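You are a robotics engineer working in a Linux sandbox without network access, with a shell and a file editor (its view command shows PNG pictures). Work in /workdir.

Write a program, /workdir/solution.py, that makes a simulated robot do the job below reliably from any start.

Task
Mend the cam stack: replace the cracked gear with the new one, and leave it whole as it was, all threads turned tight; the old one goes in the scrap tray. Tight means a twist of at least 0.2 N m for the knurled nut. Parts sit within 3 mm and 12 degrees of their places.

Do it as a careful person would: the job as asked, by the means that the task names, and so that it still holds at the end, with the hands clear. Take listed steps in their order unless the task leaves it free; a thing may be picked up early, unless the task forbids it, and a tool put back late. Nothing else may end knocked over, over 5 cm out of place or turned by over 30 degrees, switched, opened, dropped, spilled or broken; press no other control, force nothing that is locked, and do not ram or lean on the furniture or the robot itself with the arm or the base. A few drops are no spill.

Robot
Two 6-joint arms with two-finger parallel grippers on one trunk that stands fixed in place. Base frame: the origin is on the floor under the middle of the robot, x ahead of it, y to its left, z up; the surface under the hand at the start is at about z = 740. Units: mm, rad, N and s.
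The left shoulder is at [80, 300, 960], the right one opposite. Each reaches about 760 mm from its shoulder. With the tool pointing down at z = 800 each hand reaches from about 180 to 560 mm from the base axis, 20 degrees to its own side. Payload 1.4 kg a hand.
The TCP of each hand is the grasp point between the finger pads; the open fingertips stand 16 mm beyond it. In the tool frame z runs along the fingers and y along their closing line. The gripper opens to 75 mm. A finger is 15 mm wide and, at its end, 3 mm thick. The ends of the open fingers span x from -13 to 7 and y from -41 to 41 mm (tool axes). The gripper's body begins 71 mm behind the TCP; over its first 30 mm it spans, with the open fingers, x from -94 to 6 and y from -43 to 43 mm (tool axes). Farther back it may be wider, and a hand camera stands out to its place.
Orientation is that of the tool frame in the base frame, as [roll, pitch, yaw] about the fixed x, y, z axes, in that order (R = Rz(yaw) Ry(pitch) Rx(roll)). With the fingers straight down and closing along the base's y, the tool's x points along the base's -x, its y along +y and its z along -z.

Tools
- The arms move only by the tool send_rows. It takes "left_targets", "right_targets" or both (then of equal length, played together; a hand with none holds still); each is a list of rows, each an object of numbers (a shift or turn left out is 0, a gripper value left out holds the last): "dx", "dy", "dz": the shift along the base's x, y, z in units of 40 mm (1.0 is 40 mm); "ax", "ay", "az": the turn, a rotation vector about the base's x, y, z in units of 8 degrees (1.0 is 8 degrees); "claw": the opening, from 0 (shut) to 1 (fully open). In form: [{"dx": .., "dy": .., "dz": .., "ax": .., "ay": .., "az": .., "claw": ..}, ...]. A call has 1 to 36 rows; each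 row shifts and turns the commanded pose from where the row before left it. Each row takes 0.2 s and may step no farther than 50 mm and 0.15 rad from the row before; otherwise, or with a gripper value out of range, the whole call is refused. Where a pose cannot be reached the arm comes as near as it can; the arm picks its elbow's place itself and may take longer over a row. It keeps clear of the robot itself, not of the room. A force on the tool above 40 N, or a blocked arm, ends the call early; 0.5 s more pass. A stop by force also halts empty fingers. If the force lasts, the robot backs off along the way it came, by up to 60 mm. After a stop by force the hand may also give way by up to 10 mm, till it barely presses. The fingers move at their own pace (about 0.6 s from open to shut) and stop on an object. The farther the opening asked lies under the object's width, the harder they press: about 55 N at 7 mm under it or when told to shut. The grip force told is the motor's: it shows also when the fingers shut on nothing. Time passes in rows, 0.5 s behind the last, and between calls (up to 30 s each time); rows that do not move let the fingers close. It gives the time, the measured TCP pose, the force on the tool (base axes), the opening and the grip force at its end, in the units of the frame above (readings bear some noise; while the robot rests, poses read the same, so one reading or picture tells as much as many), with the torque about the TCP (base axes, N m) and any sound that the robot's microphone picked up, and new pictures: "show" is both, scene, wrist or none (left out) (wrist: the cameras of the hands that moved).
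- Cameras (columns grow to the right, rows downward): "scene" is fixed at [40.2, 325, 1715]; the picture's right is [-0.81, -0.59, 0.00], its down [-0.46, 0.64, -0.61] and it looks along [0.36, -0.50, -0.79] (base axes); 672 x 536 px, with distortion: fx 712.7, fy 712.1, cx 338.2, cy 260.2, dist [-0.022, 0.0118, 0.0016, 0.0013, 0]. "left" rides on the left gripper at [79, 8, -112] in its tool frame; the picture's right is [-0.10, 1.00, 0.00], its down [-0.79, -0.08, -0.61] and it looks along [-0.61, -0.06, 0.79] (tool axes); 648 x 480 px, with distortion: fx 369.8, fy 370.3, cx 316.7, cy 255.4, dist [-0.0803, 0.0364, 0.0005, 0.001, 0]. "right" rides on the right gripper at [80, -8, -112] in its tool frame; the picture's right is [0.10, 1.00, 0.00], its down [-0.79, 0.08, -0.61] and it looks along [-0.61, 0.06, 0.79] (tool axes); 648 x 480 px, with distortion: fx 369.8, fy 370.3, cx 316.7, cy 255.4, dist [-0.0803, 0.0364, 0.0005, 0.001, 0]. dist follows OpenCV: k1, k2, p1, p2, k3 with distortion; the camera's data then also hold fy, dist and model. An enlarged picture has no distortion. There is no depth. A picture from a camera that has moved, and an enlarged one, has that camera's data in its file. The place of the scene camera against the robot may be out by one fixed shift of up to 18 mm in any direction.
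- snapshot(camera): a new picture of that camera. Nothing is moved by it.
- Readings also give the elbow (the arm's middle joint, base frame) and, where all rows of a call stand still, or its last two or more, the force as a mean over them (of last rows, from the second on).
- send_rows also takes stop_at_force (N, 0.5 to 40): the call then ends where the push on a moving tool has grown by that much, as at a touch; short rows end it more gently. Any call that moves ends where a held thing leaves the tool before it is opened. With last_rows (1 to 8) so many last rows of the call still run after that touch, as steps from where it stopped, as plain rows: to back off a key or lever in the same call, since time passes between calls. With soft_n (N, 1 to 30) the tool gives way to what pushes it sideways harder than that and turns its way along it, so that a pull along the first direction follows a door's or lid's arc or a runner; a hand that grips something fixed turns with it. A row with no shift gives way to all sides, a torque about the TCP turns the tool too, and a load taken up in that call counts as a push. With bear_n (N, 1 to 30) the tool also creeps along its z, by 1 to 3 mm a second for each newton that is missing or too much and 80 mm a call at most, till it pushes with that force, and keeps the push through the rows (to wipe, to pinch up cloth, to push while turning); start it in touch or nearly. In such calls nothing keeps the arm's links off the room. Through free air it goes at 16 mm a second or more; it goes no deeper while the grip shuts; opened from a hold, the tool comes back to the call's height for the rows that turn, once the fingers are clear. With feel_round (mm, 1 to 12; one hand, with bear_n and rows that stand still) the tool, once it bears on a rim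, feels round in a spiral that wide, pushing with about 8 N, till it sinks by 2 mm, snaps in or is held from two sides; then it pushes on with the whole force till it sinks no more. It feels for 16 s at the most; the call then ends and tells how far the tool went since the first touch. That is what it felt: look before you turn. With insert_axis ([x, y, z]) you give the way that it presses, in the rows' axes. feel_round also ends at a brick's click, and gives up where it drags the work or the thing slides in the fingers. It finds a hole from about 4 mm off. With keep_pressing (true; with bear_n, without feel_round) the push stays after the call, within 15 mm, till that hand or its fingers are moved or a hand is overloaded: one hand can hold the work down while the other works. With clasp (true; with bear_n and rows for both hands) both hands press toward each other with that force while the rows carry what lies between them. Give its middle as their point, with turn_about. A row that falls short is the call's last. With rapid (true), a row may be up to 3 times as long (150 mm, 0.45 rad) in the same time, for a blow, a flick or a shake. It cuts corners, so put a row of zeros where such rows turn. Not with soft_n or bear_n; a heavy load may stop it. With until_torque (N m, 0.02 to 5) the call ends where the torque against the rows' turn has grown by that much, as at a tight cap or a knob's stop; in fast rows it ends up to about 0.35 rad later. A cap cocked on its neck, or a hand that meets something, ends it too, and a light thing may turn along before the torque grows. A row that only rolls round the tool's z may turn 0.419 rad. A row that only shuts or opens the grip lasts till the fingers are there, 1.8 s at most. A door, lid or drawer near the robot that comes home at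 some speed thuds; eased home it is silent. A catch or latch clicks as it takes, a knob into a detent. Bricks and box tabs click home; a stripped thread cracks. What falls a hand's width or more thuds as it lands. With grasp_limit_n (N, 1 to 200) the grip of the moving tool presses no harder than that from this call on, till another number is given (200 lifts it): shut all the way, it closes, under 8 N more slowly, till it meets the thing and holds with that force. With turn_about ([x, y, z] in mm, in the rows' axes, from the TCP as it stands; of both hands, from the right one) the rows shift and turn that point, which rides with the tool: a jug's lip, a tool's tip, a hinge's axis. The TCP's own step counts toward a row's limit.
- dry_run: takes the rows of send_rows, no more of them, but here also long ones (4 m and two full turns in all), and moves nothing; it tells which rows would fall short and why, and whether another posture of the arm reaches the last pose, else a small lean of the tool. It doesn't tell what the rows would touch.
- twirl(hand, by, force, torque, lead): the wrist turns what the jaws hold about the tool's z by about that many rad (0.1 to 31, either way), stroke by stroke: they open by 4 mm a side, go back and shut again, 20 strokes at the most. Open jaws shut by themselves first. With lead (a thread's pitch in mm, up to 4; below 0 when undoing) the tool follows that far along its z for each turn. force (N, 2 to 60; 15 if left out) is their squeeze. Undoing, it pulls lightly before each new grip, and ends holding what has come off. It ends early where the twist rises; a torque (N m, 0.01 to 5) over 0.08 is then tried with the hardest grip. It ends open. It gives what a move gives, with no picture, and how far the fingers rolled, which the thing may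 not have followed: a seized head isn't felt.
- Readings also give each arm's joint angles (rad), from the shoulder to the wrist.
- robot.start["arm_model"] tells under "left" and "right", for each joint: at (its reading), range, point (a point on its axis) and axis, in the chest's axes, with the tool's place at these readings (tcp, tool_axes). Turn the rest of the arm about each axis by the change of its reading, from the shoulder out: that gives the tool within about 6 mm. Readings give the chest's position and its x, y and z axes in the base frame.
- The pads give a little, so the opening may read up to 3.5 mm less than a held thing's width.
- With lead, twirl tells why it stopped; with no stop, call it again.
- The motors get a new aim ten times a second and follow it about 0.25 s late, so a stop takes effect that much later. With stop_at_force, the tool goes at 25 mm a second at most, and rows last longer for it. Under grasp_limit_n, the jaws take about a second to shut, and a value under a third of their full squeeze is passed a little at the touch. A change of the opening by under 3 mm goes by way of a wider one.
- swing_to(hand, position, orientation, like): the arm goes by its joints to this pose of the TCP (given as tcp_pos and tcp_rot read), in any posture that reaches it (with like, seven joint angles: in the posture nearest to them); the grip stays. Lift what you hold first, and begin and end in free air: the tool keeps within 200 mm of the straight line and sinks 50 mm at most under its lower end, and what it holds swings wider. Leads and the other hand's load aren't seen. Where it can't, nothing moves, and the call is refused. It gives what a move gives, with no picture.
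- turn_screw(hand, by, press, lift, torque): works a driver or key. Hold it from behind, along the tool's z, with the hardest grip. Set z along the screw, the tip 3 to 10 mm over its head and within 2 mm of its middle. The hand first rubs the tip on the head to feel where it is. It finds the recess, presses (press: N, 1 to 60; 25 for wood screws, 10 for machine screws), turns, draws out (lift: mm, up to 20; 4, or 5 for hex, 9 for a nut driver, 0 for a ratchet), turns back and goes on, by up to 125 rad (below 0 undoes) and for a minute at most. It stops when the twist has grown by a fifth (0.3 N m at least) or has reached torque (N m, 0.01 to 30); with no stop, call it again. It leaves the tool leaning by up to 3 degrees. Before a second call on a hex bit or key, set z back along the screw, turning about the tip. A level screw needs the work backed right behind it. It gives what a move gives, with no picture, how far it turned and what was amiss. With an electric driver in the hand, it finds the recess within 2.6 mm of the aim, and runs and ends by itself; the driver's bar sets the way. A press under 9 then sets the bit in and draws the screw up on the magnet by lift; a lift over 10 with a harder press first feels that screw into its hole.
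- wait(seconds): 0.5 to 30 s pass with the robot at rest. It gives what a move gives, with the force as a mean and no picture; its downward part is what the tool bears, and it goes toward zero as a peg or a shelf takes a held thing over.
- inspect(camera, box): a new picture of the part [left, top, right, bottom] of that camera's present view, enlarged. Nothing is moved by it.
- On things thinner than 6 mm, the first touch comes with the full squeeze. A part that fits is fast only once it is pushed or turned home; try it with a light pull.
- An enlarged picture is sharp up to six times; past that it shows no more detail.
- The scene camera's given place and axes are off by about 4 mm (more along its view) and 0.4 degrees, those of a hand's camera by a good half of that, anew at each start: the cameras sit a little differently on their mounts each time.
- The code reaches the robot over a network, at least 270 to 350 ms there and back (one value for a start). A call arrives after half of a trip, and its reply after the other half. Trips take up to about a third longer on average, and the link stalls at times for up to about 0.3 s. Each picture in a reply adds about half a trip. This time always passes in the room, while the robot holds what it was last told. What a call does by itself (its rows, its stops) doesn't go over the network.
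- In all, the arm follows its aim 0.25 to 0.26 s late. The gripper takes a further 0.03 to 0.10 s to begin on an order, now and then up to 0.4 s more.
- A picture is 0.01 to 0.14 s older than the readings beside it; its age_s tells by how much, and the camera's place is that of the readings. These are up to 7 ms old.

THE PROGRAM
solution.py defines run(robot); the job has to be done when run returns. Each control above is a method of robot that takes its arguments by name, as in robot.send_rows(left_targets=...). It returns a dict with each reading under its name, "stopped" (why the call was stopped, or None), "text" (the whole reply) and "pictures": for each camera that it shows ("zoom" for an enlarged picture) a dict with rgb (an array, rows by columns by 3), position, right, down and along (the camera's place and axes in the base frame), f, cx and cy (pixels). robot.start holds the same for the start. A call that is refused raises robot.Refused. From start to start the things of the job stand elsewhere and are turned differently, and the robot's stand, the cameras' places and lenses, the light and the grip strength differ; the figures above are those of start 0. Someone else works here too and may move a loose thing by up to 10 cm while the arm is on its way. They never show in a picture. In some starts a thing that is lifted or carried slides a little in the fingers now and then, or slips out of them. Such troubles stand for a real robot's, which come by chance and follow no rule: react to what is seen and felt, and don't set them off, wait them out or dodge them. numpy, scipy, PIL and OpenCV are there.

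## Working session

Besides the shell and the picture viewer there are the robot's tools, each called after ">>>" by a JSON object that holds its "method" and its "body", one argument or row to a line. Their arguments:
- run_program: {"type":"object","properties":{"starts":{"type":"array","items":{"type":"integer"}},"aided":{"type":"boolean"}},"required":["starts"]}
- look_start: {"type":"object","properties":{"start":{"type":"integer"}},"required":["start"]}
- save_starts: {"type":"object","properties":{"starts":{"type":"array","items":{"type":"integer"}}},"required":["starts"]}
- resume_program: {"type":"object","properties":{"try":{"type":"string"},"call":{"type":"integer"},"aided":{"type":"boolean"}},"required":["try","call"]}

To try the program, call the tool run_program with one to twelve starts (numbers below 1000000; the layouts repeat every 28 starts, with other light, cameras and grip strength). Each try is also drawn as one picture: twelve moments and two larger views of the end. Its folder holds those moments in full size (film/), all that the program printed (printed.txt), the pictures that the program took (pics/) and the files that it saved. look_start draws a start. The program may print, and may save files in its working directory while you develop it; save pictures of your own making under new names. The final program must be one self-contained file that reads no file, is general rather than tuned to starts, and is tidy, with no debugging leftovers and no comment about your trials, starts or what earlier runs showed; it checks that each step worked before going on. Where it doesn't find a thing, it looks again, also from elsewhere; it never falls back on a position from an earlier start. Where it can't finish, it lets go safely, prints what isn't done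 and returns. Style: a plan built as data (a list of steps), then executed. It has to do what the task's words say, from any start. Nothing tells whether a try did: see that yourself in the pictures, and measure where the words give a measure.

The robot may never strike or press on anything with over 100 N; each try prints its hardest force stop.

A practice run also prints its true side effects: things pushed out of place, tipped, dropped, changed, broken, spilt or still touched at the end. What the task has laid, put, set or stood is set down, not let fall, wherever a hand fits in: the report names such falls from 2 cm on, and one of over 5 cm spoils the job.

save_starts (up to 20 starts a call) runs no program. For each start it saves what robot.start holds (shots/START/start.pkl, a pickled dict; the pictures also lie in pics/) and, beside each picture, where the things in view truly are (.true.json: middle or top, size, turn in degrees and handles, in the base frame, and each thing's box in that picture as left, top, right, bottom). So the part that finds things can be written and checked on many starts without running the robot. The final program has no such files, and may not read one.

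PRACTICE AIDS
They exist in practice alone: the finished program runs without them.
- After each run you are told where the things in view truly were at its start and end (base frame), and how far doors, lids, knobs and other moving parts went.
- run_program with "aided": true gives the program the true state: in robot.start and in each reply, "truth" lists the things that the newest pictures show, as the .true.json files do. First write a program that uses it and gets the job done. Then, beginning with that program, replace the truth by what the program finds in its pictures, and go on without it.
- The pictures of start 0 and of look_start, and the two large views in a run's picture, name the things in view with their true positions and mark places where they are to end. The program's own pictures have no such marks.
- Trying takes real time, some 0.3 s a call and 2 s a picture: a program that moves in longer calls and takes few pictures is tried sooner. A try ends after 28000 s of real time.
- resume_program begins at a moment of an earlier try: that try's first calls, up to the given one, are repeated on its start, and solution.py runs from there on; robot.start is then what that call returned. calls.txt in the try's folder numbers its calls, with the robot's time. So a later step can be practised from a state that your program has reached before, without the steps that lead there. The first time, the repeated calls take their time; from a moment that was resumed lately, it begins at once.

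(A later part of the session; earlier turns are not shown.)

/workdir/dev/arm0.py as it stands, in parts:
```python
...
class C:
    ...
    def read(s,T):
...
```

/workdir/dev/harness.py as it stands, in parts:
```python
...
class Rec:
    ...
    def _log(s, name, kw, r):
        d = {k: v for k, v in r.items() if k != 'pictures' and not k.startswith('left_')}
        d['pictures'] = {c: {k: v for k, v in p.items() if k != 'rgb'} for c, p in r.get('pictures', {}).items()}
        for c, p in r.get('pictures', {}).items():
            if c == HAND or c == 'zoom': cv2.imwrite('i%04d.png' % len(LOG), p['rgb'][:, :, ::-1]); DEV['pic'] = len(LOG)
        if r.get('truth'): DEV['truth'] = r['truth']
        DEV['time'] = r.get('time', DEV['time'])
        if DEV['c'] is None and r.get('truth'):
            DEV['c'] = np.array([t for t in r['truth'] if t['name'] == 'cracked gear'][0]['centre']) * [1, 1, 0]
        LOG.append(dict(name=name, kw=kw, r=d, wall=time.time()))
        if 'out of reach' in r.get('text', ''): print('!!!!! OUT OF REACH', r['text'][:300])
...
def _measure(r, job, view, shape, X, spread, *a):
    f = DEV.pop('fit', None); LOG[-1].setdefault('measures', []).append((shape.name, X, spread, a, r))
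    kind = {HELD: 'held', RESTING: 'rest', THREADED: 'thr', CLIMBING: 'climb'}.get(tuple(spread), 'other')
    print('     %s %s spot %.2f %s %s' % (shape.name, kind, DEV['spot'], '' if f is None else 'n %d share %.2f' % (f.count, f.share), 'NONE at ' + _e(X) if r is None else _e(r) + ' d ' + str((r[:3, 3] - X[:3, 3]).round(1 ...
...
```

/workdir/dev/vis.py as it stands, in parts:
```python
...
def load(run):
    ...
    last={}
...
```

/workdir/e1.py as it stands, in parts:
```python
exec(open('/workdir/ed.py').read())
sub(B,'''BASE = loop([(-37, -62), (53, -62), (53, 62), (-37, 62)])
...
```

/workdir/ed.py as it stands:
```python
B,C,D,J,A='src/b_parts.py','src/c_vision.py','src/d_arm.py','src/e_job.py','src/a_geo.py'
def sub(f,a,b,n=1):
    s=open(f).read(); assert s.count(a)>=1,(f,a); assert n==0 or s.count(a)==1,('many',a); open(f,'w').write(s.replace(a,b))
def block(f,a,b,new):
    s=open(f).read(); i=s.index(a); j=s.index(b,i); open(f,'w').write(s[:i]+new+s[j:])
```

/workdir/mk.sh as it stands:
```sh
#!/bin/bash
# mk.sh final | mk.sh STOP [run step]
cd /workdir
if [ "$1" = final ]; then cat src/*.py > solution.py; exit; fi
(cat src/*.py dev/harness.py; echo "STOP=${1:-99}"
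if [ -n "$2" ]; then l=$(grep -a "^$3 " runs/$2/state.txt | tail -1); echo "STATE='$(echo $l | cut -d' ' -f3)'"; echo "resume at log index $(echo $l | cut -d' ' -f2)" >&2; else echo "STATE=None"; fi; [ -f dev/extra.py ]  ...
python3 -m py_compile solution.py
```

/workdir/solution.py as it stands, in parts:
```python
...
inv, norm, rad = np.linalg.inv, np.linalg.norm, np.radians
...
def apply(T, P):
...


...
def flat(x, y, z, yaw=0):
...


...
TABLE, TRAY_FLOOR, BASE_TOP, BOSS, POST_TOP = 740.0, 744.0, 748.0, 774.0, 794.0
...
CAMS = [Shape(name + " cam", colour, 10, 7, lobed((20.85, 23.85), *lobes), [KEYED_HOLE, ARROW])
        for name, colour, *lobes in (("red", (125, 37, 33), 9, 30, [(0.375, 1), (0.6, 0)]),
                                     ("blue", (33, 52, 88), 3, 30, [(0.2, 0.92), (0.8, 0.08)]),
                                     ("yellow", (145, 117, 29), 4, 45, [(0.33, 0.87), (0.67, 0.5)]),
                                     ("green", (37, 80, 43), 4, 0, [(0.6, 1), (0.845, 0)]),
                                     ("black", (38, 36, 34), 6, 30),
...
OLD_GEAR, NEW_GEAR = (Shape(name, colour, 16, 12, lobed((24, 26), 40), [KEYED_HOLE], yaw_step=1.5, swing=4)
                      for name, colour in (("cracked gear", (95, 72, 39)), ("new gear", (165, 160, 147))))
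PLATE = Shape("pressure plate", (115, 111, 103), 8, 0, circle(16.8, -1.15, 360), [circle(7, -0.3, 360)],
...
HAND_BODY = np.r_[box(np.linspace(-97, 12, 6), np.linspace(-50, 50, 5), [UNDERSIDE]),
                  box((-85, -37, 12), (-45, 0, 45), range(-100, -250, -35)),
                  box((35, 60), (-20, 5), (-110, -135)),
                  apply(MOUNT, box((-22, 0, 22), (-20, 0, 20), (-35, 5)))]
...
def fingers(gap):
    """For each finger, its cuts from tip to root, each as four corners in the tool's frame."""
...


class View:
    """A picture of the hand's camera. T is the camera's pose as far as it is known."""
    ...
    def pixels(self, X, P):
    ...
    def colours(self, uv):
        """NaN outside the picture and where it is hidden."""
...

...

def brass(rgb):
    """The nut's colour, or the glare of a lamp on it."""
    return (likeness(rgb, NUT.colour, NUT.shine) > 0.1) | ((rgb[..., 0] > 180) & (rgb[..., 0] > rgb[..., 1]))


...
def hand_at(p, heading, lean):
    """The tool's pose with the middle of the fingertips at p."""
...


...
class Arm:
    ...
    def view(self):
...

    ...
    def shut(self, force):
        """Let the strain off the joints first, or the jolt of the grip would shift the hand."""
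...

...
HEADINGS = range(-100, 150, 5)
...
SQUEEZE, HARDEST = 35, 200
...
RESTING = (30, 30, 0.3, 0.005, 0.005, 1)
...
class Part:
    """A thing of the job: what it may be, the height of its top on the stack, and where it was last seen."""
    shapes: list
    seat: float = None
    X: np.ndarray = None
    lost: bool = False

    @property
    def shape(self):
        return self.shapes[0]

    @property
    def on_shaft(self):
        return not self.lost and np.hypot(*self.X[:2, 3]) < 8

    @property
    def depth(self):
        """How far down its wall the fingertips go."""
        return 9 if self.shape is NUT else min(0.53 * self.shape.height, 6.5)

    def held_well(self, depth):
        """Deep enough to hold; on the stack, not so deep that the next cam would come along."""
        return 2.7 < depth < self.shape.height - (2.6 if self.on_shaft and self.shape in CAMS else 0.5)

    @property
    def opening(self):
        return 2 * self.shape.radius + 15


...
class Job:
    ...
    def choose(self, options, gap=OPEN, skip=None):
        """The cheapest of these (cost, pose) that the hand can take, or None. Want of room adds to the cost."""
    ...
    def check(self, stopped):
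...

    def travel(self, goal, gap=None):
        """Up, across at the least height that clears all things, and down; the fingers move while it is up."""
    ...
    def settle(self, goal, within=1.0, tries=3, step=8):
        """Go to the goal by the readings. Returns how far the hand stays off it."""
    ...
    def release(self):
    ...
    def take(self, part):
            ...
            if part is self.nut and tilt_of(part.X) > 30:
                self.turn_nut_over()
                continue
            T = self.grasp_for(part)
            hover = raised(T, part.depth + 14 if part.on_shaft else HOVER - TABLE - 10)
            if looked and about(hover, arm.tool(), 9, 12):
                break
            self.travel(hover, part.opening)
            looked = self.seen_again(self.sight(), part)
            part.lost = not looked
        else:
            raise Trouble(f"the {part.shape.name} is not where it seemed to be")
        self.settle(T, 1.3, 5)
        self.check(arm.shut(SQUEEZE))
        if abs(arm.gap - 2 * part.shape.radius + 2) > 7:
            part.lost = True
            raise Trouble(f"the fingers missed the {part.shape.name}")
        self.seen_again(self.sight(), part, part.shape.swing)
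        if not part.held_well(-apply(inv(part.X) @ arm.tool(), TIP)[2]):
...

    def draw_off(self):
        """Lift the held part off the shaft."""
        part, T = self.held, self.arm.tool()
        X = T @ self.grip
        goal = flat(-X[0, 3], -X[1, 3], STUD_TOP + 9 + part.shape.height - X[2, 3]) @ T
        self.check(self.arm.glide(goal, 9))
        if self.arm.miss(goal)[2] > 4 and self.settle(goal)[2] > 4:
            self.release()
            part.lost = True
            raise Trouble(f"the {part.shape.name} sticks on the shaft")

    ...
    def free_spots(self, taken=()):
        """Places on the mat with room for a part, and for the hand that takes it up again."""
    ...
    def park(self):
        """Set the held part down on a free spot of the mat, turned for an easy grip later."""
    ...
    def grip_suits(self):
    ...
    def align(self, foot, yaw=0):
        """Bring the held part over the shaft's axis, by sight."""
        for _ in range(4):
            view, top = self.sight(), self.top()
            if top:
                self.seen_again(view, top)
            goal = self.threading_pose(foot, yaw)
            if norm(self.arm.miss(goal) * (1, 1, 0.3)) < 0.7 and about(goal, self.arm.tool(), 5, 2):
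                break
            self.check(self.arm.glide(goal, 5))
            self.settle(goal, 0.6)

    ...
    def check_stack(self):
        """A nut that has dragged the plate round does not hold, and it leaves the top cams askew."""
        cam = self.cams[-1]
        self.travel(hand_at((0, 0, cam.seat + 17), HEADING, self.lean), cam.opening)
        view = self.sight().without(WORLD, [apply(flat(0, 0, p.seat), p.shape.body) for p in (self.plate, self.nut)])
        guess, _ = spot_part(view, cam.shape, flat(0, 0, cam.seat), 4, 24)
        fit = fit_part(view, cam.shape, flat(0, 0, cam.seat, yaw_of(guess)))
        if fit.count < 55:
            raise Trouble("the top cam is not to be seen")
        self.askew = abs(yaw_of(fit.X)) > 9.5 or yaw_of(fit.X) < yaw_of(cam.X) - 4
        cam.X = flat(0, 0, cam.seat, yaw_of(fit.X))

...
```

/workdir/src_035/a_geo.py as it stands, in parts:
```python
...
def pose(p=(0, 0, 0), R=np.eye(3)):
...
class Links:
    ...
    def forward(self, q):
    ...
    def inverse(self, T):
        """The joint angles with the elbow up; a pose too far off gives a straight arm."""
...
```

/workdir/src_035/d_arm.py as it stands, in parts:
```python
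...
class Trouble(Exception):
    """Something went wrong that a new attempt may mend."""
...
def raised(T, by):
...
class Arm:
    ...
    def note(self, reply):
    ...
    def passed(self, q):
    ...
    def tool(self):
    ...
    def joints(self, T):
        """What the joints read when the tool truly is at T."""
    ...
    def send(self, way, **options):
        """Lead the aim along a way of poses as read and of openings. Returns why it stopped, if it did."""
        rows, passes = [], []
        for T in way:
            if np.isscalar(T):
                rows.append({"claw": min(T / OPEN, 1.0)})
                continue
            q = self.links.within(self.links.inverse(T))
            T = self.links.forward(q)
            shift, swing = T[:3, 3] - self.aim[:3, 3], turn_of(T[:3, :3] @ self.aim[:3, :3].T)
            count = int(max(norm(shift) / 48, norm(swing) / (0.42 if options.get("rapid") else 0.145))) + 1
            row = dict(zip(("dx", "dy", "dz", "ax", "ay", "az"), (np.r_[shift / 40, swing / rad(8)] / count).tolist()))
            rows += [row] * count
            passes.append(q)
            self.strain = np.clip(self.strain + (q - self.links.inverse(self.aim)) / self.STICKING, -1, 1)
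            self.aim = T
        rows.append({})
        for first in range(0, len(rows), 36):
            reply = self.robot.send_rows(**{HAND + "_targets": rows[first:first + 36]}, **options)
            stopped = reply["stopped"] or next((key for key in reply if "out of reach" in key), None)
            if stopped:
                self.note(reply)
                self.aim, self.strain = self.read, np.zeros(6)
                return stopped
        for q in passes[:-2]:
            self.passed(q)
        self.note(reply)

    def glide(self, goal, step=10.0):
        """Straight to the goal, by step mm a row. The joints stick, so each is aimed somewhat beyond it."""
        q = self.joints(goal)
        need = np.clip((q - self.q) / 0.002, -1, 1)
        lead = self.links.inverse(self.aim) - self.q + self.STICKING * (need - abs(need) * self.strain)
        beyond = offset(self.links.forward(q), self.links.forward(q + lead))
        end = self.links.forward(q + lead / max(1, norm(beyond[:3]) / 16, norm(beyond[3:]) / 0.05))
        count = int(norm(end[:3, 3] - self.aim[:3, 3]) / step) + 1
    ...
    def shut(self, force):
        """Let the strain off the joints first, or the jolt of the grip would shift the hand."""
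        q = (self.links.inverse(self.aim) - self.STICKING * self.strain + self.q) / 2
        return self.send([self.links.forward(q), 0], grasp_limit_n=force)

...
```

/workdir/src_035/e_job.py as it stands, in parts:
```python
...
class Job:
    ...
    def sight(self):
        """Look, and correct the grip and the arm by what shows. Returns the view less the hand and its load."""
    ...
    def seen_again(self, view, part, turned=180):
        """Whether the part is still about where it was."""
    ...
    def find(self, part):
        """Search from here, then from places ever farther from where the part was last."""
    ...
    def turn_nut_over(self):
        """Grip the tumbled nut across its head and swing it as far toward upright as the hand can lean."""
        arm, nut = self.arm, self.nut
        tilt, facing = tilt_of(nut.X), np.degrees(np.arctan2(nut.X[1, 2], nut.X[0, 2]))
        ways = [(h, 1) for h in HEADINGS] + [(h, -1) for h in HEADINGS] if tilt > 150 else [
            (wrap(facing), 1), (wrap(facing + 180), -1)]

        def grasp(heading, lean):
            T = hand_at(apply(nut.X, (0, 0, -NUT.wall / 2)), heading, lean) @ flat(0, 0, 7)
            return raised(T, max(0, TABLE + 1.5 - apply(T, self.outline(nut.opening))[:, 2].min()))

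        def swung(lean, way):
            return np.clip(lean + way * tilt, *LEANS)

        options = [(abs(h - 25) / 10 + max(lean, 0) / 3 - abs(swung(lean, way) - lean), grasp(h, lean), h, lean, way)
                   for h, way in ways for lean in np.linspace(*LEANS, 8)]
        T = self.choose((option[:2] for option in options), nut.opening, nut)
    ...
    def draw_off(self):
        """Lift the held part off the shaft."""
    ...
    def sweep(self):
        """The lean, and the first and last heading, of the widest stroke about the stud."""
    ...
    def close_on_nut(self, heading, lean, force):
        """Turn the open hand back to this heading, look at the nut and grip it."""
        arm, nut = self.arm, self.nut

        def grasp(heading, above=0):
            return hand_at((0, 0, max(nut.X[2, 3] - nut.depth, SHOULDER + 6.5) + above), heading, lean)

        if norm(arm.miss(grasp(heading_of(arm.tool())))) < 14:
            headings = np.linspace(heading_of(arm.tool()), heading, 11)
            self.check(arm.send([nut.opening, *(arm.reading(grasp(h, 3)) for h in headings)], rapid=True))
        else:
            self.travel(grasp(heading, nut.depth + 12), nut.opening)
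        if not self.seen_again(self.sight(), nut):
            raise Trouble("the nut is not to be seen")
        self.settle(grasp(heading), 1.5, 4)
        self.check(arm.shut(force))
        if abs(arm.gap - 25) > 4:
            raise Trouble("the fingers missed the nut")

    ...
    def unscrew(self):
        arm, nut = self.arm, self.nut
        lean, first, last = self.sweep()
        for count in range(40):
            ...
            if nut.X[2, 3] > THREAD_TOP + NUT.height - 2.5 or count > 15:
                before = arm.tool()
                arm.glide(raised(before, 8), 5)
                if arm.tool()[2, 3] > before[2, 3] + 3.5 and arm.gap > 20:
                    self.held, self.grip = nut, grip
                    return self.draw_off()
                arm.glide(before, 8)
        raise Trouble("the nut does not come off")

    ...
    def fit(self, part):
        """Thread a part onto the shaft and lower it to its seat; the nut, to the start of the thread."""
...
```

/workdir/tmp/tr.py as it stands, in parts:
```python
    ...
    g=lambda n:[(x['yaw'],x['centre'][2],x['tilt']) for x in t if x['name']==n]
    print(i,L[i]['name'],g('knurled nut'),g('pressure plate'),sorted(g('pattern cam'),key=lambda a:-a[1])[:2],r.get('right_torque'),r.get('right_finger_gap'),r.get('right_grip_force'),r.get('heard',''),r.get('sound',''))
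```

```bash
cd /workdir; cat > /tmp/e.py <<'EOF'
exec(open('/workdir/ed.py').read())
sub(D,'''            self.passed(q)
        self.note(reply)

''','''            self.passed(q)
        self.note(reply)
        creep = self.read[:3, 3] - self.links.forward(self.resting())[:3, 3]
        self.aim = pose(0.12 * np.clip(creep, -3, 3)) @ self.aim

    def resting(self):
        """Where the aim should leave the joints. The robot's own aim creeps, so each move corrects this one."""
        return self.links.inverse(self.aim) - self.STICKING * self.strain

''')
sub(D,'''        q = (self.links.inverse(self.aim) - self.STICKING * self.strain + self.q) / 2
        return self.send([self.links.forward(q), 0], grasp_limit_n=force)''','''        return self.send([self.links.forward((self.resting() + self.q) / 2), 0], grasp_limit_n=force)''')
sub(J,'''        if not self.seen_again(self.sight(), nut):
            raise Trouble("the nut is not to be seen")''','''        nut.lost = not self.seen_again(self.sight(), nut)
        if nut.lost:
            raise Trouble("the nut is not to be seen")''')
sub(J,'''        arm, nut = self.arm, self.nut
        lean, first, last = self.sweep()
        for count in range(40):
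            seated''','''        """Turn the nut up stroke by stroke; near the thread's end, pull lightly to feel whether it is free."""
        arm, nut = self.arm, self.nut
        if nut.lost:
            self.find(nut)
        if self.held or not nut.on_shaft:
            return
        lean, first, last = self.sweep()
        for count in range(25):
            seated''')
sub(J,'''                before = arm.tool()
                arm.glide(raised(before, 8), 5)
                if arm.tool()[2, 3] > before[2, 3] + 3.5 and arm.gap > 20:
                    self.held, self.grip = nut, grip
                    return self.draw_off()
                arm.glide(before, 8)
''','''                height, aim = arm.tool()[2, 3], arm.aim
                arm.send([raised(aim, by) for by in (4, 8, 13)])
                if arm.tool()[2, 3] > height + 4 and arm.gap > 20:
                    self.held, self.grip = nut, grip
                    return self.draw_off()
                arm.send([aim])
''')
sub(J,'''        arm, nut = self.arm, self.nut
        lean, last, first = self.sweep()
''','''        arm, nut = self.arm, self.nut
        if nut.lost:
            self.find(nut)
        if self.held or not nut.on_shaft:
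            self.fit(nut)
        lean, last, first = self.sweep()
''')
EOF
python3 /tmp/e.py; diff -r src src_035 | head -90; grep -n "pose(" src/a_geo.py | head -3; sed -n 1,60p src/a_geo.py; sed -n 1,150p src/c_vision.py
```

```text
diff -r src/d_arm.py src_035/d_arm.py
158,163d157
<         creep = self.read[:3, 3] - self.links.forward(self.resting())[:3, 3]
<         self.aim = pose(0.12 * np.clip(creep, -3, 3)) @ self.aim
< 
<     def resting(self):
<         """Where the aim should leave the joints. The robot's own aim creeps, so each move corrects this one."""
<         return self.links.inverse(self.aim) - self.STICKING * self.strain
177c171,172
<         return self.send([self.links.forward((self.resting() + self.q) / 2), 0], grasp_limit_n=force)
---
>         q = (self.links.inverse(self.aim) - self.STICKING * self.strain + self.q) / 2
>         return self.send([self.links.forward(q), 0], grasp_limit_n=force)
diff -r src/e_job.py src_035/e_job.py
533,534c533
<         nut.lost = not self.seen_again(self.sight(), nut)
<         if nut.lost:
---
>         if not self.seen_again(self.sight(), nut):
580d578
<         """Turn the nut up stroke by stroke; near the thread's end, pull lightly to feel whether it is free."""
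582,585d579
<         if nut.lost:
<             self.find(nut)
<         if self.held or not nut.on_shaft:
<             return
587c581
<         for count in range(25):
---
>         for count in range(40):
594,596c588,590
<                 height, aim = arm.tool()[2, 3], arm.aim
<                 arm.send([raised(aim, by) for by in (4, 8, 13)])
<                 if arm.tool()[2, 3] > height + 4 and arm.gap > 20:
---
>                 before = arm.tool()
>                 arm.glide(raised(before, 8), 5)
>                 if arm.tool()[2, 3] > before[2, 3] + 3.5 and arm.gap > 20:
599c593
<                 arm.send([aim])
---
>                 arm.glide(before, 8)
667,670d660
<         if nut.lost:
<             self.find(nut)
<         if self.held or not nut.on_shaft:
<             self.fit(nut)
13:def pose(p=(0, 0, 0), R=np.eye(3)):
37:    return T @ pose(d[:3], turn(d[3:]))
51:    return pose((x, y, z), euler((0, 0, yaw)))
from copy import copy
from dataclasses import dataclass

import cv2
import numpy as np
from scipy.spatial.transform import Rotation

inv, norm, rad = np.linalg.inv, np.linalg.norm, np.radians


# ---------------------------------------------------------------- geometry

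def pose(p=(0, 0, 0), R=np.eye(3)):
    T = np.eye(4)
    T[:3, :3], T[:3, 3] = R, p
    return T


def turn(v):
    return cv2.Rodrigues(np.array(v, float))[0]


def turn_of(R):
    return Rotation.from_matrix(R).as_rotvec()


def euler(degrees):
    return Rotation.from_euler("xyz", degrees, degrees=True).as_matrix()


def apply(T, P):
    return np.asarray(P, float) @ T[:3, :3].T + T[:3, 3]


def nudged(T, d):
    """T shifted by d[:3] and turned by d[3:], both in its own axes."""
    return T @ pose(d[:3], turn(d[3:]))


def offset(A, B):
    """The nudge that takes A to B."""
    D = inv(A) @ B
    return np.r_[D[:3, 3], turn_of(D[:3, :3])]


def wrap(degrees):
    return (degrees + 180) % 360 - 180


def flat(x, y, z, yaw=0):
    return pose((x, y, z), euler((0, 0, yaw)))


def yaw_of(T):
    return np.degrees(np.arctan2(T[1, 0], T[0, 0]))


def tilt_of(T):
    return np.degrees(np.arccos(np.clip(T[2, 2], -1, 1)))



# ---------------------------------------------------------------- vision

MOUNT = pose((79.56, -7.77, -111.8), euler((-37.72, 0, 84.4)))
FINGER = np.array([(16, -6, 2.0), (12, -8.8, 2.58), (4, -16.21, 3.96), (-4, -21.5, 5.35), (-12, -26.7, 6.82),
                   (-28, -37, 13.44), (-44, -47, 20.07), (-64, -60, 29)])   # tool z, far edge x, thickness
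FINGER_FRONT, UNDERSIDE, OPEN = 7.49, -63.8, 75.0
HAND_BODY = np.r_[box(np.linspace(-97, 12, 6), np.linspace(-50, 50, 5), [UNDERSIDE]),
                  box((-85, -37, 12), (-45, 0, 45), range(-100, -250, -35)),
                  box((35, 60), (-20, 5), (-110, -135)),
                  apply(MOUNT, box((-22, 0, 22), (-20, 0, 20), (-35, 5)))]


def greenness(rgb):
    r, g, b = np.moveaxis(np.log(rgb + 4), -1, 0)
    return g - (r + b) / 2


def likeness(rgb, colour, shine=0.65):
    """1 for that colour, even if lighter or darker by shine (a logarithm); toward 0 for others."""
    d = np.log((rgb + 10) / np.add(colour, 10))
    light = d.mean(-1)
    return np.exp(-((d - light[..., None]) ** 2).sum(-1) / 0.06 - (light / shine) ** 4)


def is_mat(rgb):
    return (abs(greenness(rgb) - greenness(MAT)) < 0.065) & (likeness(rgb, MAT, 0.9) > 0.1)


def is_metal(rgb):
    return (abs(greenness(rgb) - 0.03) < 0.065) & (likeness(rgb, METAL) > 0.1)


def blurred(image, sigma):
    return cv2.GaussianBlur(image.astype(np.float32), (0, 0), sigma)


def colour_balance(rgb):
    """The gains that give the mat, the largest green thing in view, its own colour."""
    rgb = blurred(rgb, 2)
    green = np.where(rgb.mean(2) > 60, greenness(rgb), 0)
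    counts, bins = np.histogram(green, np.arange(0.07, 0.35, 0.01))
    return MAT / rgb[abs(green - bins[np.argmax(counts)] - 0.005) < 0.02].mean(0)


def fingers(gap):
    """For each finger, its cuts from tip to root, each as four corners in the tool's frame."""
    return [[box((x, FINGER_FRONT), side * (gap / 2 + np.array([0, thick])), [z]) for z, x, thick in FINGER]
            for side in (-1, 1)]


class View:
    """A picture of the hand's camera. T is the camera's pose as far as it is known."""

    def __init__(self, picture, balance):
        self.f = np.array([picture["f"], picture["fy"]])
        self.middle = np.array([picture["cx"], picture["cy"]])
        self.dist = picture["dist"]
        axes = np.array([picture[k] for k in ("right", "down", "along")]).T
        self.T = pose(picture["position"], Rotation.from_matrix(axes).as_matrix())
        self.rgb = blurred(picture["rgb"] * balance, 0.7)

    def pixels(self, X, P):
        C = apply(inv(self.T) @ X, P)
        x, y = np.moveaxis(C[..., :2] / np.maximum(C[..., 2:], 5), -1, 0)
        k1, k2, p1, p2, k3 = self.dist
        r = np.minimum(x * x + y * y, 2)
        g = 1 + r * (k1 + r * (k2 + r * k3))
        return self.middle + self.f * np.stack([x * g + 2 * p1 * x * y + p2 * (r + 2 * x * x),
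                                                y * g + 2 * p2 * x * y + p1 * (r + 2 * y * y)], -1)

    def colours(self, uv):
        """NaN outside the picture and where it is hidden."""
        return cv2.remap(self.rgb, uv.astype(np.float32), None, cv2.INTER_LINEAR, borderValue=[np.nan] * 3)

    def eye(self, X):
        return apply(inv(X), self.T[:3, 3])

    def without(self, X, bodies):
        """The same view less what these convex bodies cover. Both share one T."""
        covered = np.zeros(self.rgb.shape[:2], np.uint8)
        for corners in bodies:
            cv2.fillConvexPoly(covered, cv2.convexHull(self.pixels(X, corners).round().astype(np.int32)), 1)
        view = copy(self)
        view.rgb = np.where(cv2.dilate(covered, np.ones((3, 3)))[..., None], np.float32("nan"), self.rgb)
        return view

    def plan(self, X, reach, scale):
        """The plane z = 0 of X seen from above, columns along x and rows along y."""
        steps = np.arange(-round(reach * scale), round(reach * scale) + 1) / scale
        x, y = np.meshgrid(steps, steps)
        return self.colours(self.pixels(X, np.stack([x, y, 0 * x], -1)))


def any_edge(rgb):
    return norm(rgb[:, 2:] - rgb[:, :-2], axis=2) / (rgb[:, 1:-1].mean(2) + 30) / 1.25


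def finger_edge(rgb):
    grey = rgb.mean(2)
    return (grey[:, 2:] - grey[:, :-2]) / 150 * (np.roll(grey, 6, 1)[:, 1:-1] < 90)


def base_edge(rgb):
    green = greenness(rgb)
    found = np.roll(is_metal(rgb), 7, 1) & np.roll(abs(green - greenness(MAT)) < 0.065, -7, 1)
    return 3 * (green[:, 2:] - green[:, :-2]) * cv2.dilate(found.astype(np.uint8), np.ones((1, 9)))[:, 1:-1]


def seek_edges(view, X, P, D, reach, strength):
    """Across each model edge, the place of the picture's edge: (shown, found, pixels, normals)."""
    uv = view.pixels(X, P)
    t = view.pixels(X, P + 0.1 * D) - uv
    normal = np.c_[-t[:, 1], t[:, 0]] / norm(t, axis=1)[:, None]
    s = np.arange(-reach - 4.5, reach + 4.6, 0.5)
    rgb = view.colours(uv[:, None] + normal[:, None] * s[:, None])
    value, s = np.maximum(np.nan_to_num(strength(rgb)), 0), s[1:-1]
    peak = 8 + np.argmax((value * np.exp(-(s / reach) ** 2 / 2))[:, 8:-8], axis=1)
    window = peak[:, None] + np.arange(-4, 5)
    near = np.take_along_axis(value, window, 1)
    weight = np.maximum(near - near[:, 4:5] / 2, 1e-9)
    shown = ~np.isnan(rgb[:, len(s) // 2 - 4:len(s) // 2 + 7, 0]).any(1)
    found = (near[:, 4] > 0.03) & (near[:, 4] >= near[:, 3:6].max(1))
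    found &= ~np.isnan(np.take_along_axis(rgb[..., 0], window + 1, 1)).any(1)
    return shown, found, uv + normal * ((weight * s[window]).sum(1) / weight.sum(1))[:, None], normal


@dataclass
class Fit:
    """A pose that was measured, the covariance of a nudge to it, and how well the edges bear it out."""
    X: np.ndarray
    cov: np.ndarray
    count: int
    share: float


def fit_edges(view, X0, edges, strength, reaches, spread):
    """Move a model's edges onto the picture's. They may all be off to one side by a hair."""
    eye = view.eye(X0)
    scale = view.f[0] / norm(edges(eye)[0] - eye, axis=1).mean()
    spread = np.r_[spread, 0.1]
    x = np.zeros(7)
    for reach in reaches:
        P, D = edges(view.eye(nudged(X0, x[:6])))
        reach = max(2.0, reach * scale)
        shown, found, uv, normal = seek_edges(view, nudged(X0, x[:6]), P, D, reach, strength)

        def misses(x):
            return ((view.pixels(nudged(X0, x[:6]), P[found]) - uv[found]) * normal[found]).sum(1) + x[6] * scale
```

```bash
cd /workdir; cp -r src src_038; cat runs/036_start222/printed.txt | cut -c1-200; ls runs/036_start222/pics | wc -l; ls runs/036_start222/pics | tail -30 | tr '\n' ' '; tail -3 runs/036_start222/calls.txt; cat tmp/m3.py
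```

```text
The cams were dragged askew, so the stack is built anew.
set cam 6 aside: the fingers came to the wrong height on the orange cam
set cam 6 aside: the orange cam slipped from the fingers
fit cam 6: the orange cam does not go onto the shaft
fit cam 6: the orange cam does not go onto the shaft
fit cam 6: the orange cam does not go onto the shaft
fit cam 6: the orange cam does not go onto the shaft
fit cam 6: the orange cam does not go onto the shaft
fit cam 6: the orange cam does not go onto the shaft
fit cam 6: the orange cam does not go onto the shaft
fit cam 6: the orange cam does not go onto the shaft
Not done: fit cam 6; fit the pressure plate; put the nut on; tighten the nut; check the stack
1074
938_right.json 938_right.png 942_right.json 942_right.png 948_right.json 948_right.png 951_right.json 951_right.png 957_right.json 957_right.png 961_right.json 961_right.png 968_right.json 968_right.png 971_right.json 971_right.png 974_right.json 974_right.png 978_right.json 978_right.png 984_right.json 984_right.png 987_right.json 987_right.png 991_right.json 991_right.png 994_right.json 994_right.png 999_right.json 999_right.png 2776 3778.4 s send_rows
2777 3779.9 s send_rows
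2778 3781.1 s send_rows
import sys, glob, cv2, numpy as np, os
# m3.py cols run:idx ...
cols=int(sys.argv[1]); t=[]
for a in sys.argv[2:]:
    d,k=a.split(':')
    i=cv2.imread('runs/%s/pics/%03d_right.png'%(d,int(k)))[20:380,160:480].copy(); cv2.putText(i,d[-3:]+' '+k,(3,20),0,.7,(0,255,255),2); t.append(i)
while len(t)%cols: t.append(0*t[0])
cv2.imwrite('tmp/m3.png',np.vstack([np.hstack(t[i:i+cols]) for i in range(0,len(t),cols)]))
```

```bash
cd /workdir; ls runs/036_start222/pics/*_right.png | sed 's/.*\///; s/_right.png//' | sort -n | awk '$1>690 && $1<830' | tr '\n' ' '; python3 - <<'EOF'
import glob,cv2,numpy as np,re
fs=sorted(glob.glob('/workdir/runs/036_start222/pics/*_right.png'),key=lambda f:int(f.split('/')[-1].split('_')[0]))
fs=[f for f in fs if 700<int(f.split('/')[-1].split('_')[0])<800][:30]
t=[]
for f in fs:
    i=cv2.resize(cv2.imread(f),None,fx=.45,fy=.45,interpolation=cv2.INTER_AREA); cv2.putText(i,f.split('/')[-1][:4],(3,20),0,.7,(0,255,255),2); t.append(i)
while len(t)%6: t.append(0*t[0])
cv2.imwrite('/workdir/tmp/m3.png',np.vstack([np.hstack(t[i:i+6]) for i in range(0,len(t),6)]))
EOF
```

```text
719 744 746 754 761 765 770 774 779 785 791 797 805 813 822 828 
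```

View /workdir/tmp/m3.png

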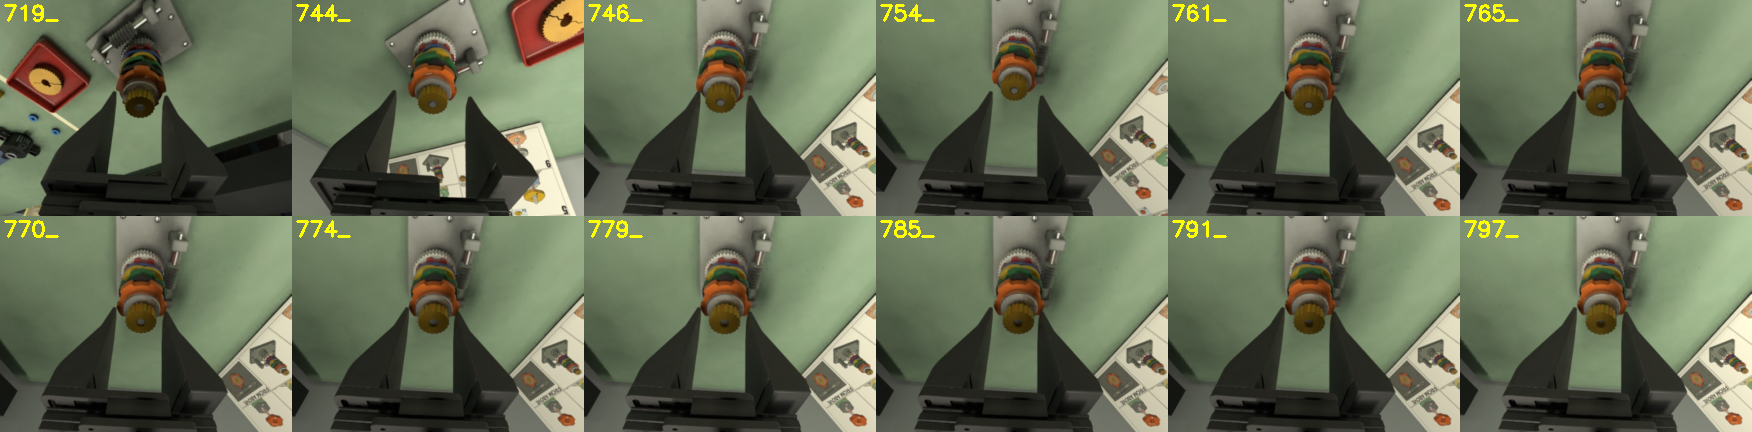

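```bash
cd /workdir; python3 - <<'EOF'
import glob,cv2,numpy as np,re
fs=sorted(glob.glob('/workdir/runs/036_start222/pics/*_right.png'),key=lambda f:int(f.split('/')[-1].split('_')[0]))
fs=[f for f in fs if 850<int(f.split('/')[-1].split('_')[0])<1000][:24]
t=[]
for f in fs:
    i=cv2.resize(cv2.imread(f),None,fx=.45,fy=.45,interpolation=cv2.INTER_AREA); cv2.putText(i,f.split('/')[-1][:4],(3,20),0,.7,(0,255,255),2); t.append(i)
while len(t)%6: t.append(0*t[0])
cv2.imwrite('/workdir/tmp/m3.png',np.vstack([np.hstack(t[i:i+6]) for i in range(0,len(t),6)]))
EOF
```

```text
(no output)
```

View /workdir/tmp/m3.png

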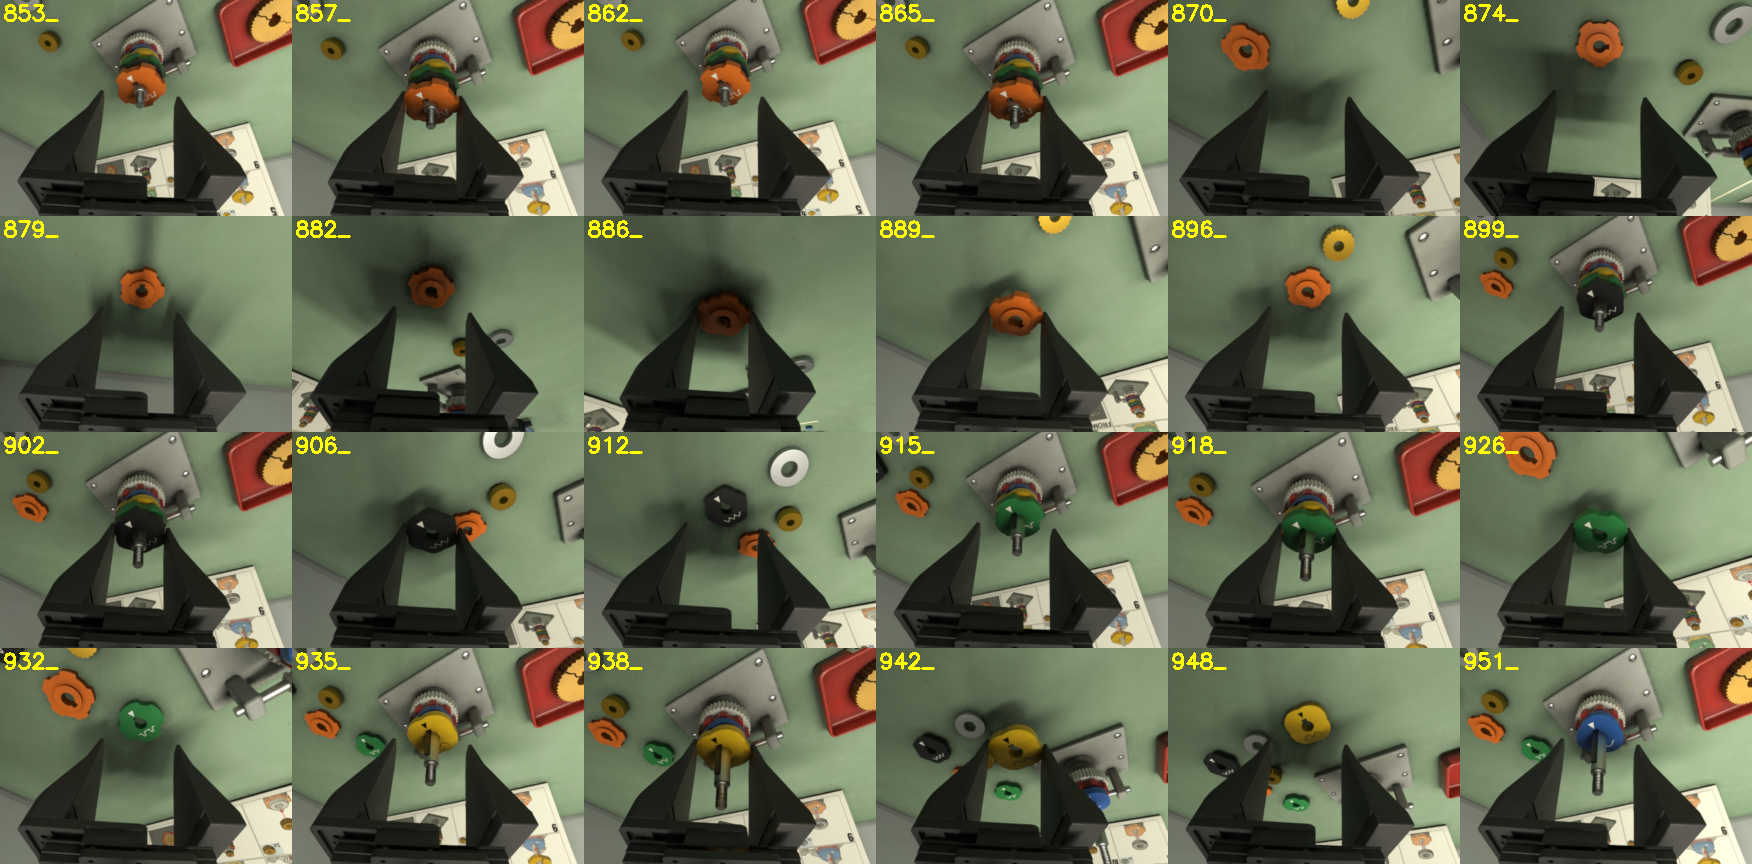

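```bash
cd /workdir; python3 - <<'EOF'
import cv2,numpy as np
t=[]
for r,k,(x,y) in [('036_start222',879,(315,160)),('036_start222',882,(310,155)),('036_start222',896,(310,160)),('036_start222',912,(315,165)),('036_start222',948,(310,165))]:
    i=cv2.imread('runs/%s/pics/%03d_right.png'%(r,k))[y-65:y+65,x-65:x+65]; t.append(cv2.resize(i,None,fx=3,fy=3,interpolation=cv2.INTER_CUBIC))
cv2.imwrite('tmp/m3.png',np.hstack(t))
EOF
grep -a -h "slipped" runs/*/out.txt runs/03[56]*/printed.txt | sed 's/.*: //' | sort | uniq -c; grep -a -B1 -A22 "cam slipped\|gear slipped\|plate slipped" runs/0[123]*/out.txt | grep -a "rest spot\|slipped" | cut -c1-190 | head -70
```

```text
      1     raise Trouble(f"the {part.shape.name} slipped from the fingers")
      6 the green cam slipped from the fingers
      7 the knurled nut slipped from the fingers
      1 the new gear slipped from the fingers
      1 the orange cam slipped from the fingers
      2 the pressure plate slipped from the fingers
      1 the red cam slipped from the fingers
      2 the yellow cam slipped from the fingers
runs/025_start99/out.txt:set cam 4 aside: the green cam slipped from the fingers
runs/025_start99/out.txt-     green cam rest spot 0.81 n 309 share 0.81 [ -20.2 -191.2  750. ] [-0.  -0.  -3.8] d [-0.  -0.2  0. ] TRUE off [ 1.9 -1.2  0. ] yaw 0 tilt 0
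runs/025_start99/out.txt-     green cam rest spot 0.77 n 320 share 0.82 [ -19.1 -190.   750. ] [-0.1 -0.  -3.6] d [ 1.   1.2 -0. ] TRUE off [ 2.9 -0.  -0. ] yaw 0 tilt 0
runs/031_start119/out.txt:set cam 4 aside: the green cam slipped from the fingers
runs/031_start126/out.txt:fit cam 1: the red cam slipped from the fingers
runs/031_start126/out.txt-     red cam rest spot 0.76 n 382 share 0.88 [  53.8 -128.4  750. ] [-0.1 -0.  15.9] d [-0.3 -1.3 -0. ] TRUE off [-0.2 -0.4 -0. ] yaw -0 tilt 0
runs/031_start133/out.txt:set cam 4 aside: the green cam slipped from the fingers
runs/031_start133/out.txt-     green cam rest spot 0.83 n 358 share 0.89 [  -3.4 -179.7  750. ] [-0.1 -0.   3.9] d [ 1.3 -1.2  0. ] TRUE off [ 0.6 -0.7  0. ] yaw -0 tilt 0
runs/031_start133/out.txt-     green cam rest spot 0.79 n 356 share 0.87 [  -3.7 -179.2  750. ] [-0.2 -0.1  4. ] d [-0.3  0.5 -0. ] TRUE off [ 0.3 -0.2  0. ] yaw -0 tilt 0
runs/034_start107/out.txt:set cam 4 aside: the green cam slipped from the fingers
runs/034_start107/out.txt-     green cam rest spot 0.76 n 335 share 0.85 [ -25.9 -164.5  750. ] [-0.  -0.1  2.7] d [-4.  -2.2 -0. ] TRUE off [ 0.1 -0.5 -0. ] yaw -0 tilt 0
runs/034_start107/out.txt-     green cam rest spot 0.80 n 328 share 0.83 [ -26.  -163.4  749.9] [-0.1 -0.2  2.8] d [-0.1  1.1 -0. ] TRUE off [ 0.   0.6 -0.1] yaw -0 tilt 0
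runs/037_start212/out.txt:set cam 4 aside: the green cam slipped from the fingers
```

View /workdir/tmp/m3.png

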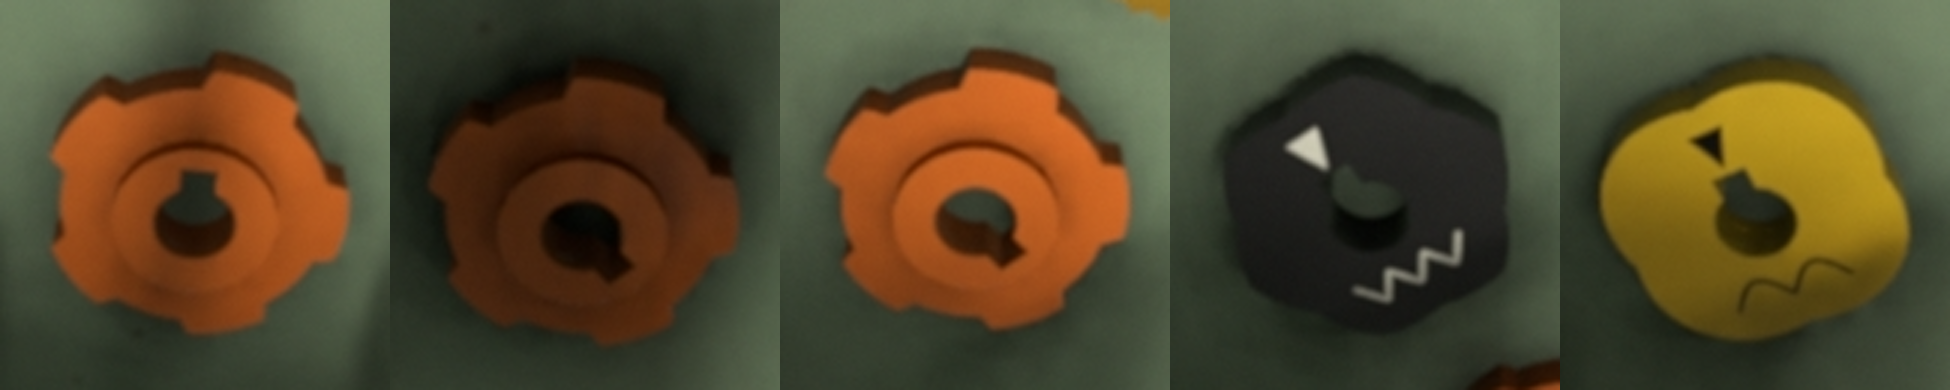

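```bash
cd /workdir; cat > /tmp/e.py <<'EOF'
exec(open('/workdir/ed.py').read())
sub(C,'''def brass(rgb):''','''def arrow_contrast(view, X):
    """How far the arrow of a cam at X stands out from its face, as a logarithm. The underside has none."""
    points = np.array([[(-15.7, 0, 0), (-14.5, 0, 0), (-13.3, 0, 0)], [(-15, -7, 0), (-15, 7, 0), (-11, 9, 0)]])
    arrow, face = np.log(view.colours(view.pixels(X, points)).mean(2) + 5)
    return abs(arrow - np.median(face)).min()


def brass(rgb):''')
sub(J,'''    lost: bool = False
''','''    lost: bool = False
    upturned: bool = False
''')
sub(J,'''            looked = self.seen_again(self.sight(), part)
            part.lost = not looked
''','''            view = self.sight()
            looked = self.seen_again(view, part)
            part.lost = not looked
            part.upturned = part.shape in CAMS and not part.on_shaft and arrow_contrast(view, part.X) < 0.35
''')
sub(J,'''    def draw_off(self):''','''    def turn_cam_over(self, cam):
        """Stand the upturned cam on its edge, grip it anew, and tip it on until it falls the right way up."""
        arm = self.arm

        def grasp(spot, height, heading, lean):
            return hand_at((*spot, TABLE + height), heading, lean) @ flat(-4, 0, 4)

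        T = self.choose(((abs(h - 25), grasp(cam.X[:2, 3], 4, h, 45)) for h in HEADINGS), cam.opening, cam)
        cam.lost = True
        options = [(k + abs(h - 25) / 10, grasp(spot, 23, h, -42), spot, h)
                   for k, spot in zip(range(25), self.free_spots()) for h in HEADINGS[::3]]
        standing = self.choose((option[:2] for option in options), cam.opening)
        if T is None or standing is None:
            raise Trouble(f"there is no room to turn the {cam.shape.name} over")
        spot, heading = next(option[2:] for option in options if option[1] is standing)
        self.travel(raised(T, 35), cam.opening)
        for grip in (T, grasp(spot, 18, heading, 0)):
            self.settle(grip, 1.3, 3)
            self.check(arm.shut(SQUEEZE))
            self.held, self.grip = cam, inv(arm.tool()) @ cam.X
            self.travel(raised(standing, 15)) if grip is T else self.check(None)
            self.settle(standing if grip is T else grasp(spot, 19, heading, -40), 1.5, 2)
            self.release()
        self.check(arm.glide(raised(standing, 45), 20))

    def draw_off(self):''')
sub(J,'''        for _ in range(4):
            self.take(part)
            if self.grip_suits():
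                break
            self.park()
''','''        for _ in range(4):
            self.take(part)
            if self.grip_suits() and not part.upturned:
                break
            self.park()
            if part.upturned:
                self.turn_cam_over(part)
''')
EOF
python3 /tmp/e.py; ./mk.sh final; cat > tmp/arrow.py <<'EOF'
import pickle,glob,sys
exec(open('solution.py').read())
np.set_printoptions(precision=2,suppress=True,linewidth=220)
if len(sys.argv)<2:
  for lean,h in ((45,4),(47,4),(-42,23),(-45,23),(-40,19),(0,18)):
    T=hand_at((0,0,h),0,lean)@flat(-4,0,4); F=np.reshape(fingers(50),(-1,3))
    print(lean,'body',apply(T,HAND_BODY)[:,2].min().round(1),'finger',apply(T,F)[:,2].min().round(1),'given body',apply(T,(-94,0,-71))[2].round(1))
res={}
for f in sorted(glob.glob('runs/%s_start*/log.pkl'%(sys.argv[1] if len(sys.argv)>1 else '03[17]'))):
    L=pickle.load(open(f,'rb'))
    for i,l in enumerate(L):
        for name,X,spread,a,r in l.get('measures',[]):
            if name.endswith(' cam') and tuple(spread)==RESTING and r is not None and l['gap']>55:
                p=dict(l['r']['pictures']['right']); p['rgb']=cv2.imread(f.replace('log.pkl','i%04d.png'%i))[:,:,::-1]
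                v=View(p,l['balance']); v.T=l['cam']
                ts=[t for t in l['r']['truth'] if t['name']=='pattern cam']
                c=np.array([t for t in L[0]['r']['truth'] if t['name']=='cracked gear'][0]['centre'])*[1,1,0]
                t=min(ts,key=lambda t:norm(r[:3,3]+c-t['centre']))
                res.setdefault((name,t['tilt']>90),[]).append((arrow_contrast(v,r),f[5:17],i))
for k,v in sorted(res.items()): v.sort(); print(k,len(v),[(round(float(a),2),b,c) for a,b,c in v[:3]],'med %.2f'%v[len(v)//2][0],[(round(float(a),2),b,c) for a,b,c in v[-2:]])
EOF
python3 tmp/arrow.py
```

```text
45 body 16.2 finger -1.3 given body 132.0
47 body 11.3 finger -1.3 given body 132.3
-42 body 11.7 finger 13.3 given body 19.1
-45 body 5.2 finger 13.1 given body 12.4
-40 body 12.1 finger 9.5 given body 19.6
0 body 93.8 finger 14.0 given body 101.0
('black cam', False) 38 [(1.44, '031_start119', 151), (1.46, '031_start119', 397), (1.47, '031_start138', 363)] med 1.51 [(1.62, '031_start124', 403), (1.62, '031_start112', 160)]
('blue cam', False) 38 [(0.74, '031_start119', 235), (0.77, '031_start119', 331), (0.77, '031_start117', 315)] med 0.80 [(0.83, '037_start225', 228), (0.84, '031_start124', 211)]
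('green cam', False) 40 [(0.82, '031_start133', 169), (0.87, '031_start119', 377), (0.92, '031_start133', 173)] med 0.96 [(1.02, '031_start124', 370), (1.04, '031_start124', 176)]
('orange cam', False) 38 [(0.53, '031_start119', 436), (0.54, '037_start225', 159), (0.55, '031_start117', 136)] med 0.57 [(0.6, '031_start129', 142), (0.6, '031_start124', 139)]
('red cam', False) 40 [(0.74, '031_start126', 283), (0.75, '031_start119', 256), (0.77, '031_start119', 305)] med 0.85 [(0.88, '031_start115', 276), (0.89, '031_start115', 231)]
('yellow cam', False) 38 [(1.28, '031_start133', 332), (1.28, '037_start222', 331), (1.29, '037_start225', 211)] med 1.56 [(1.86, '031_start124', 344), (1.88, '031_start124', 194)]
```

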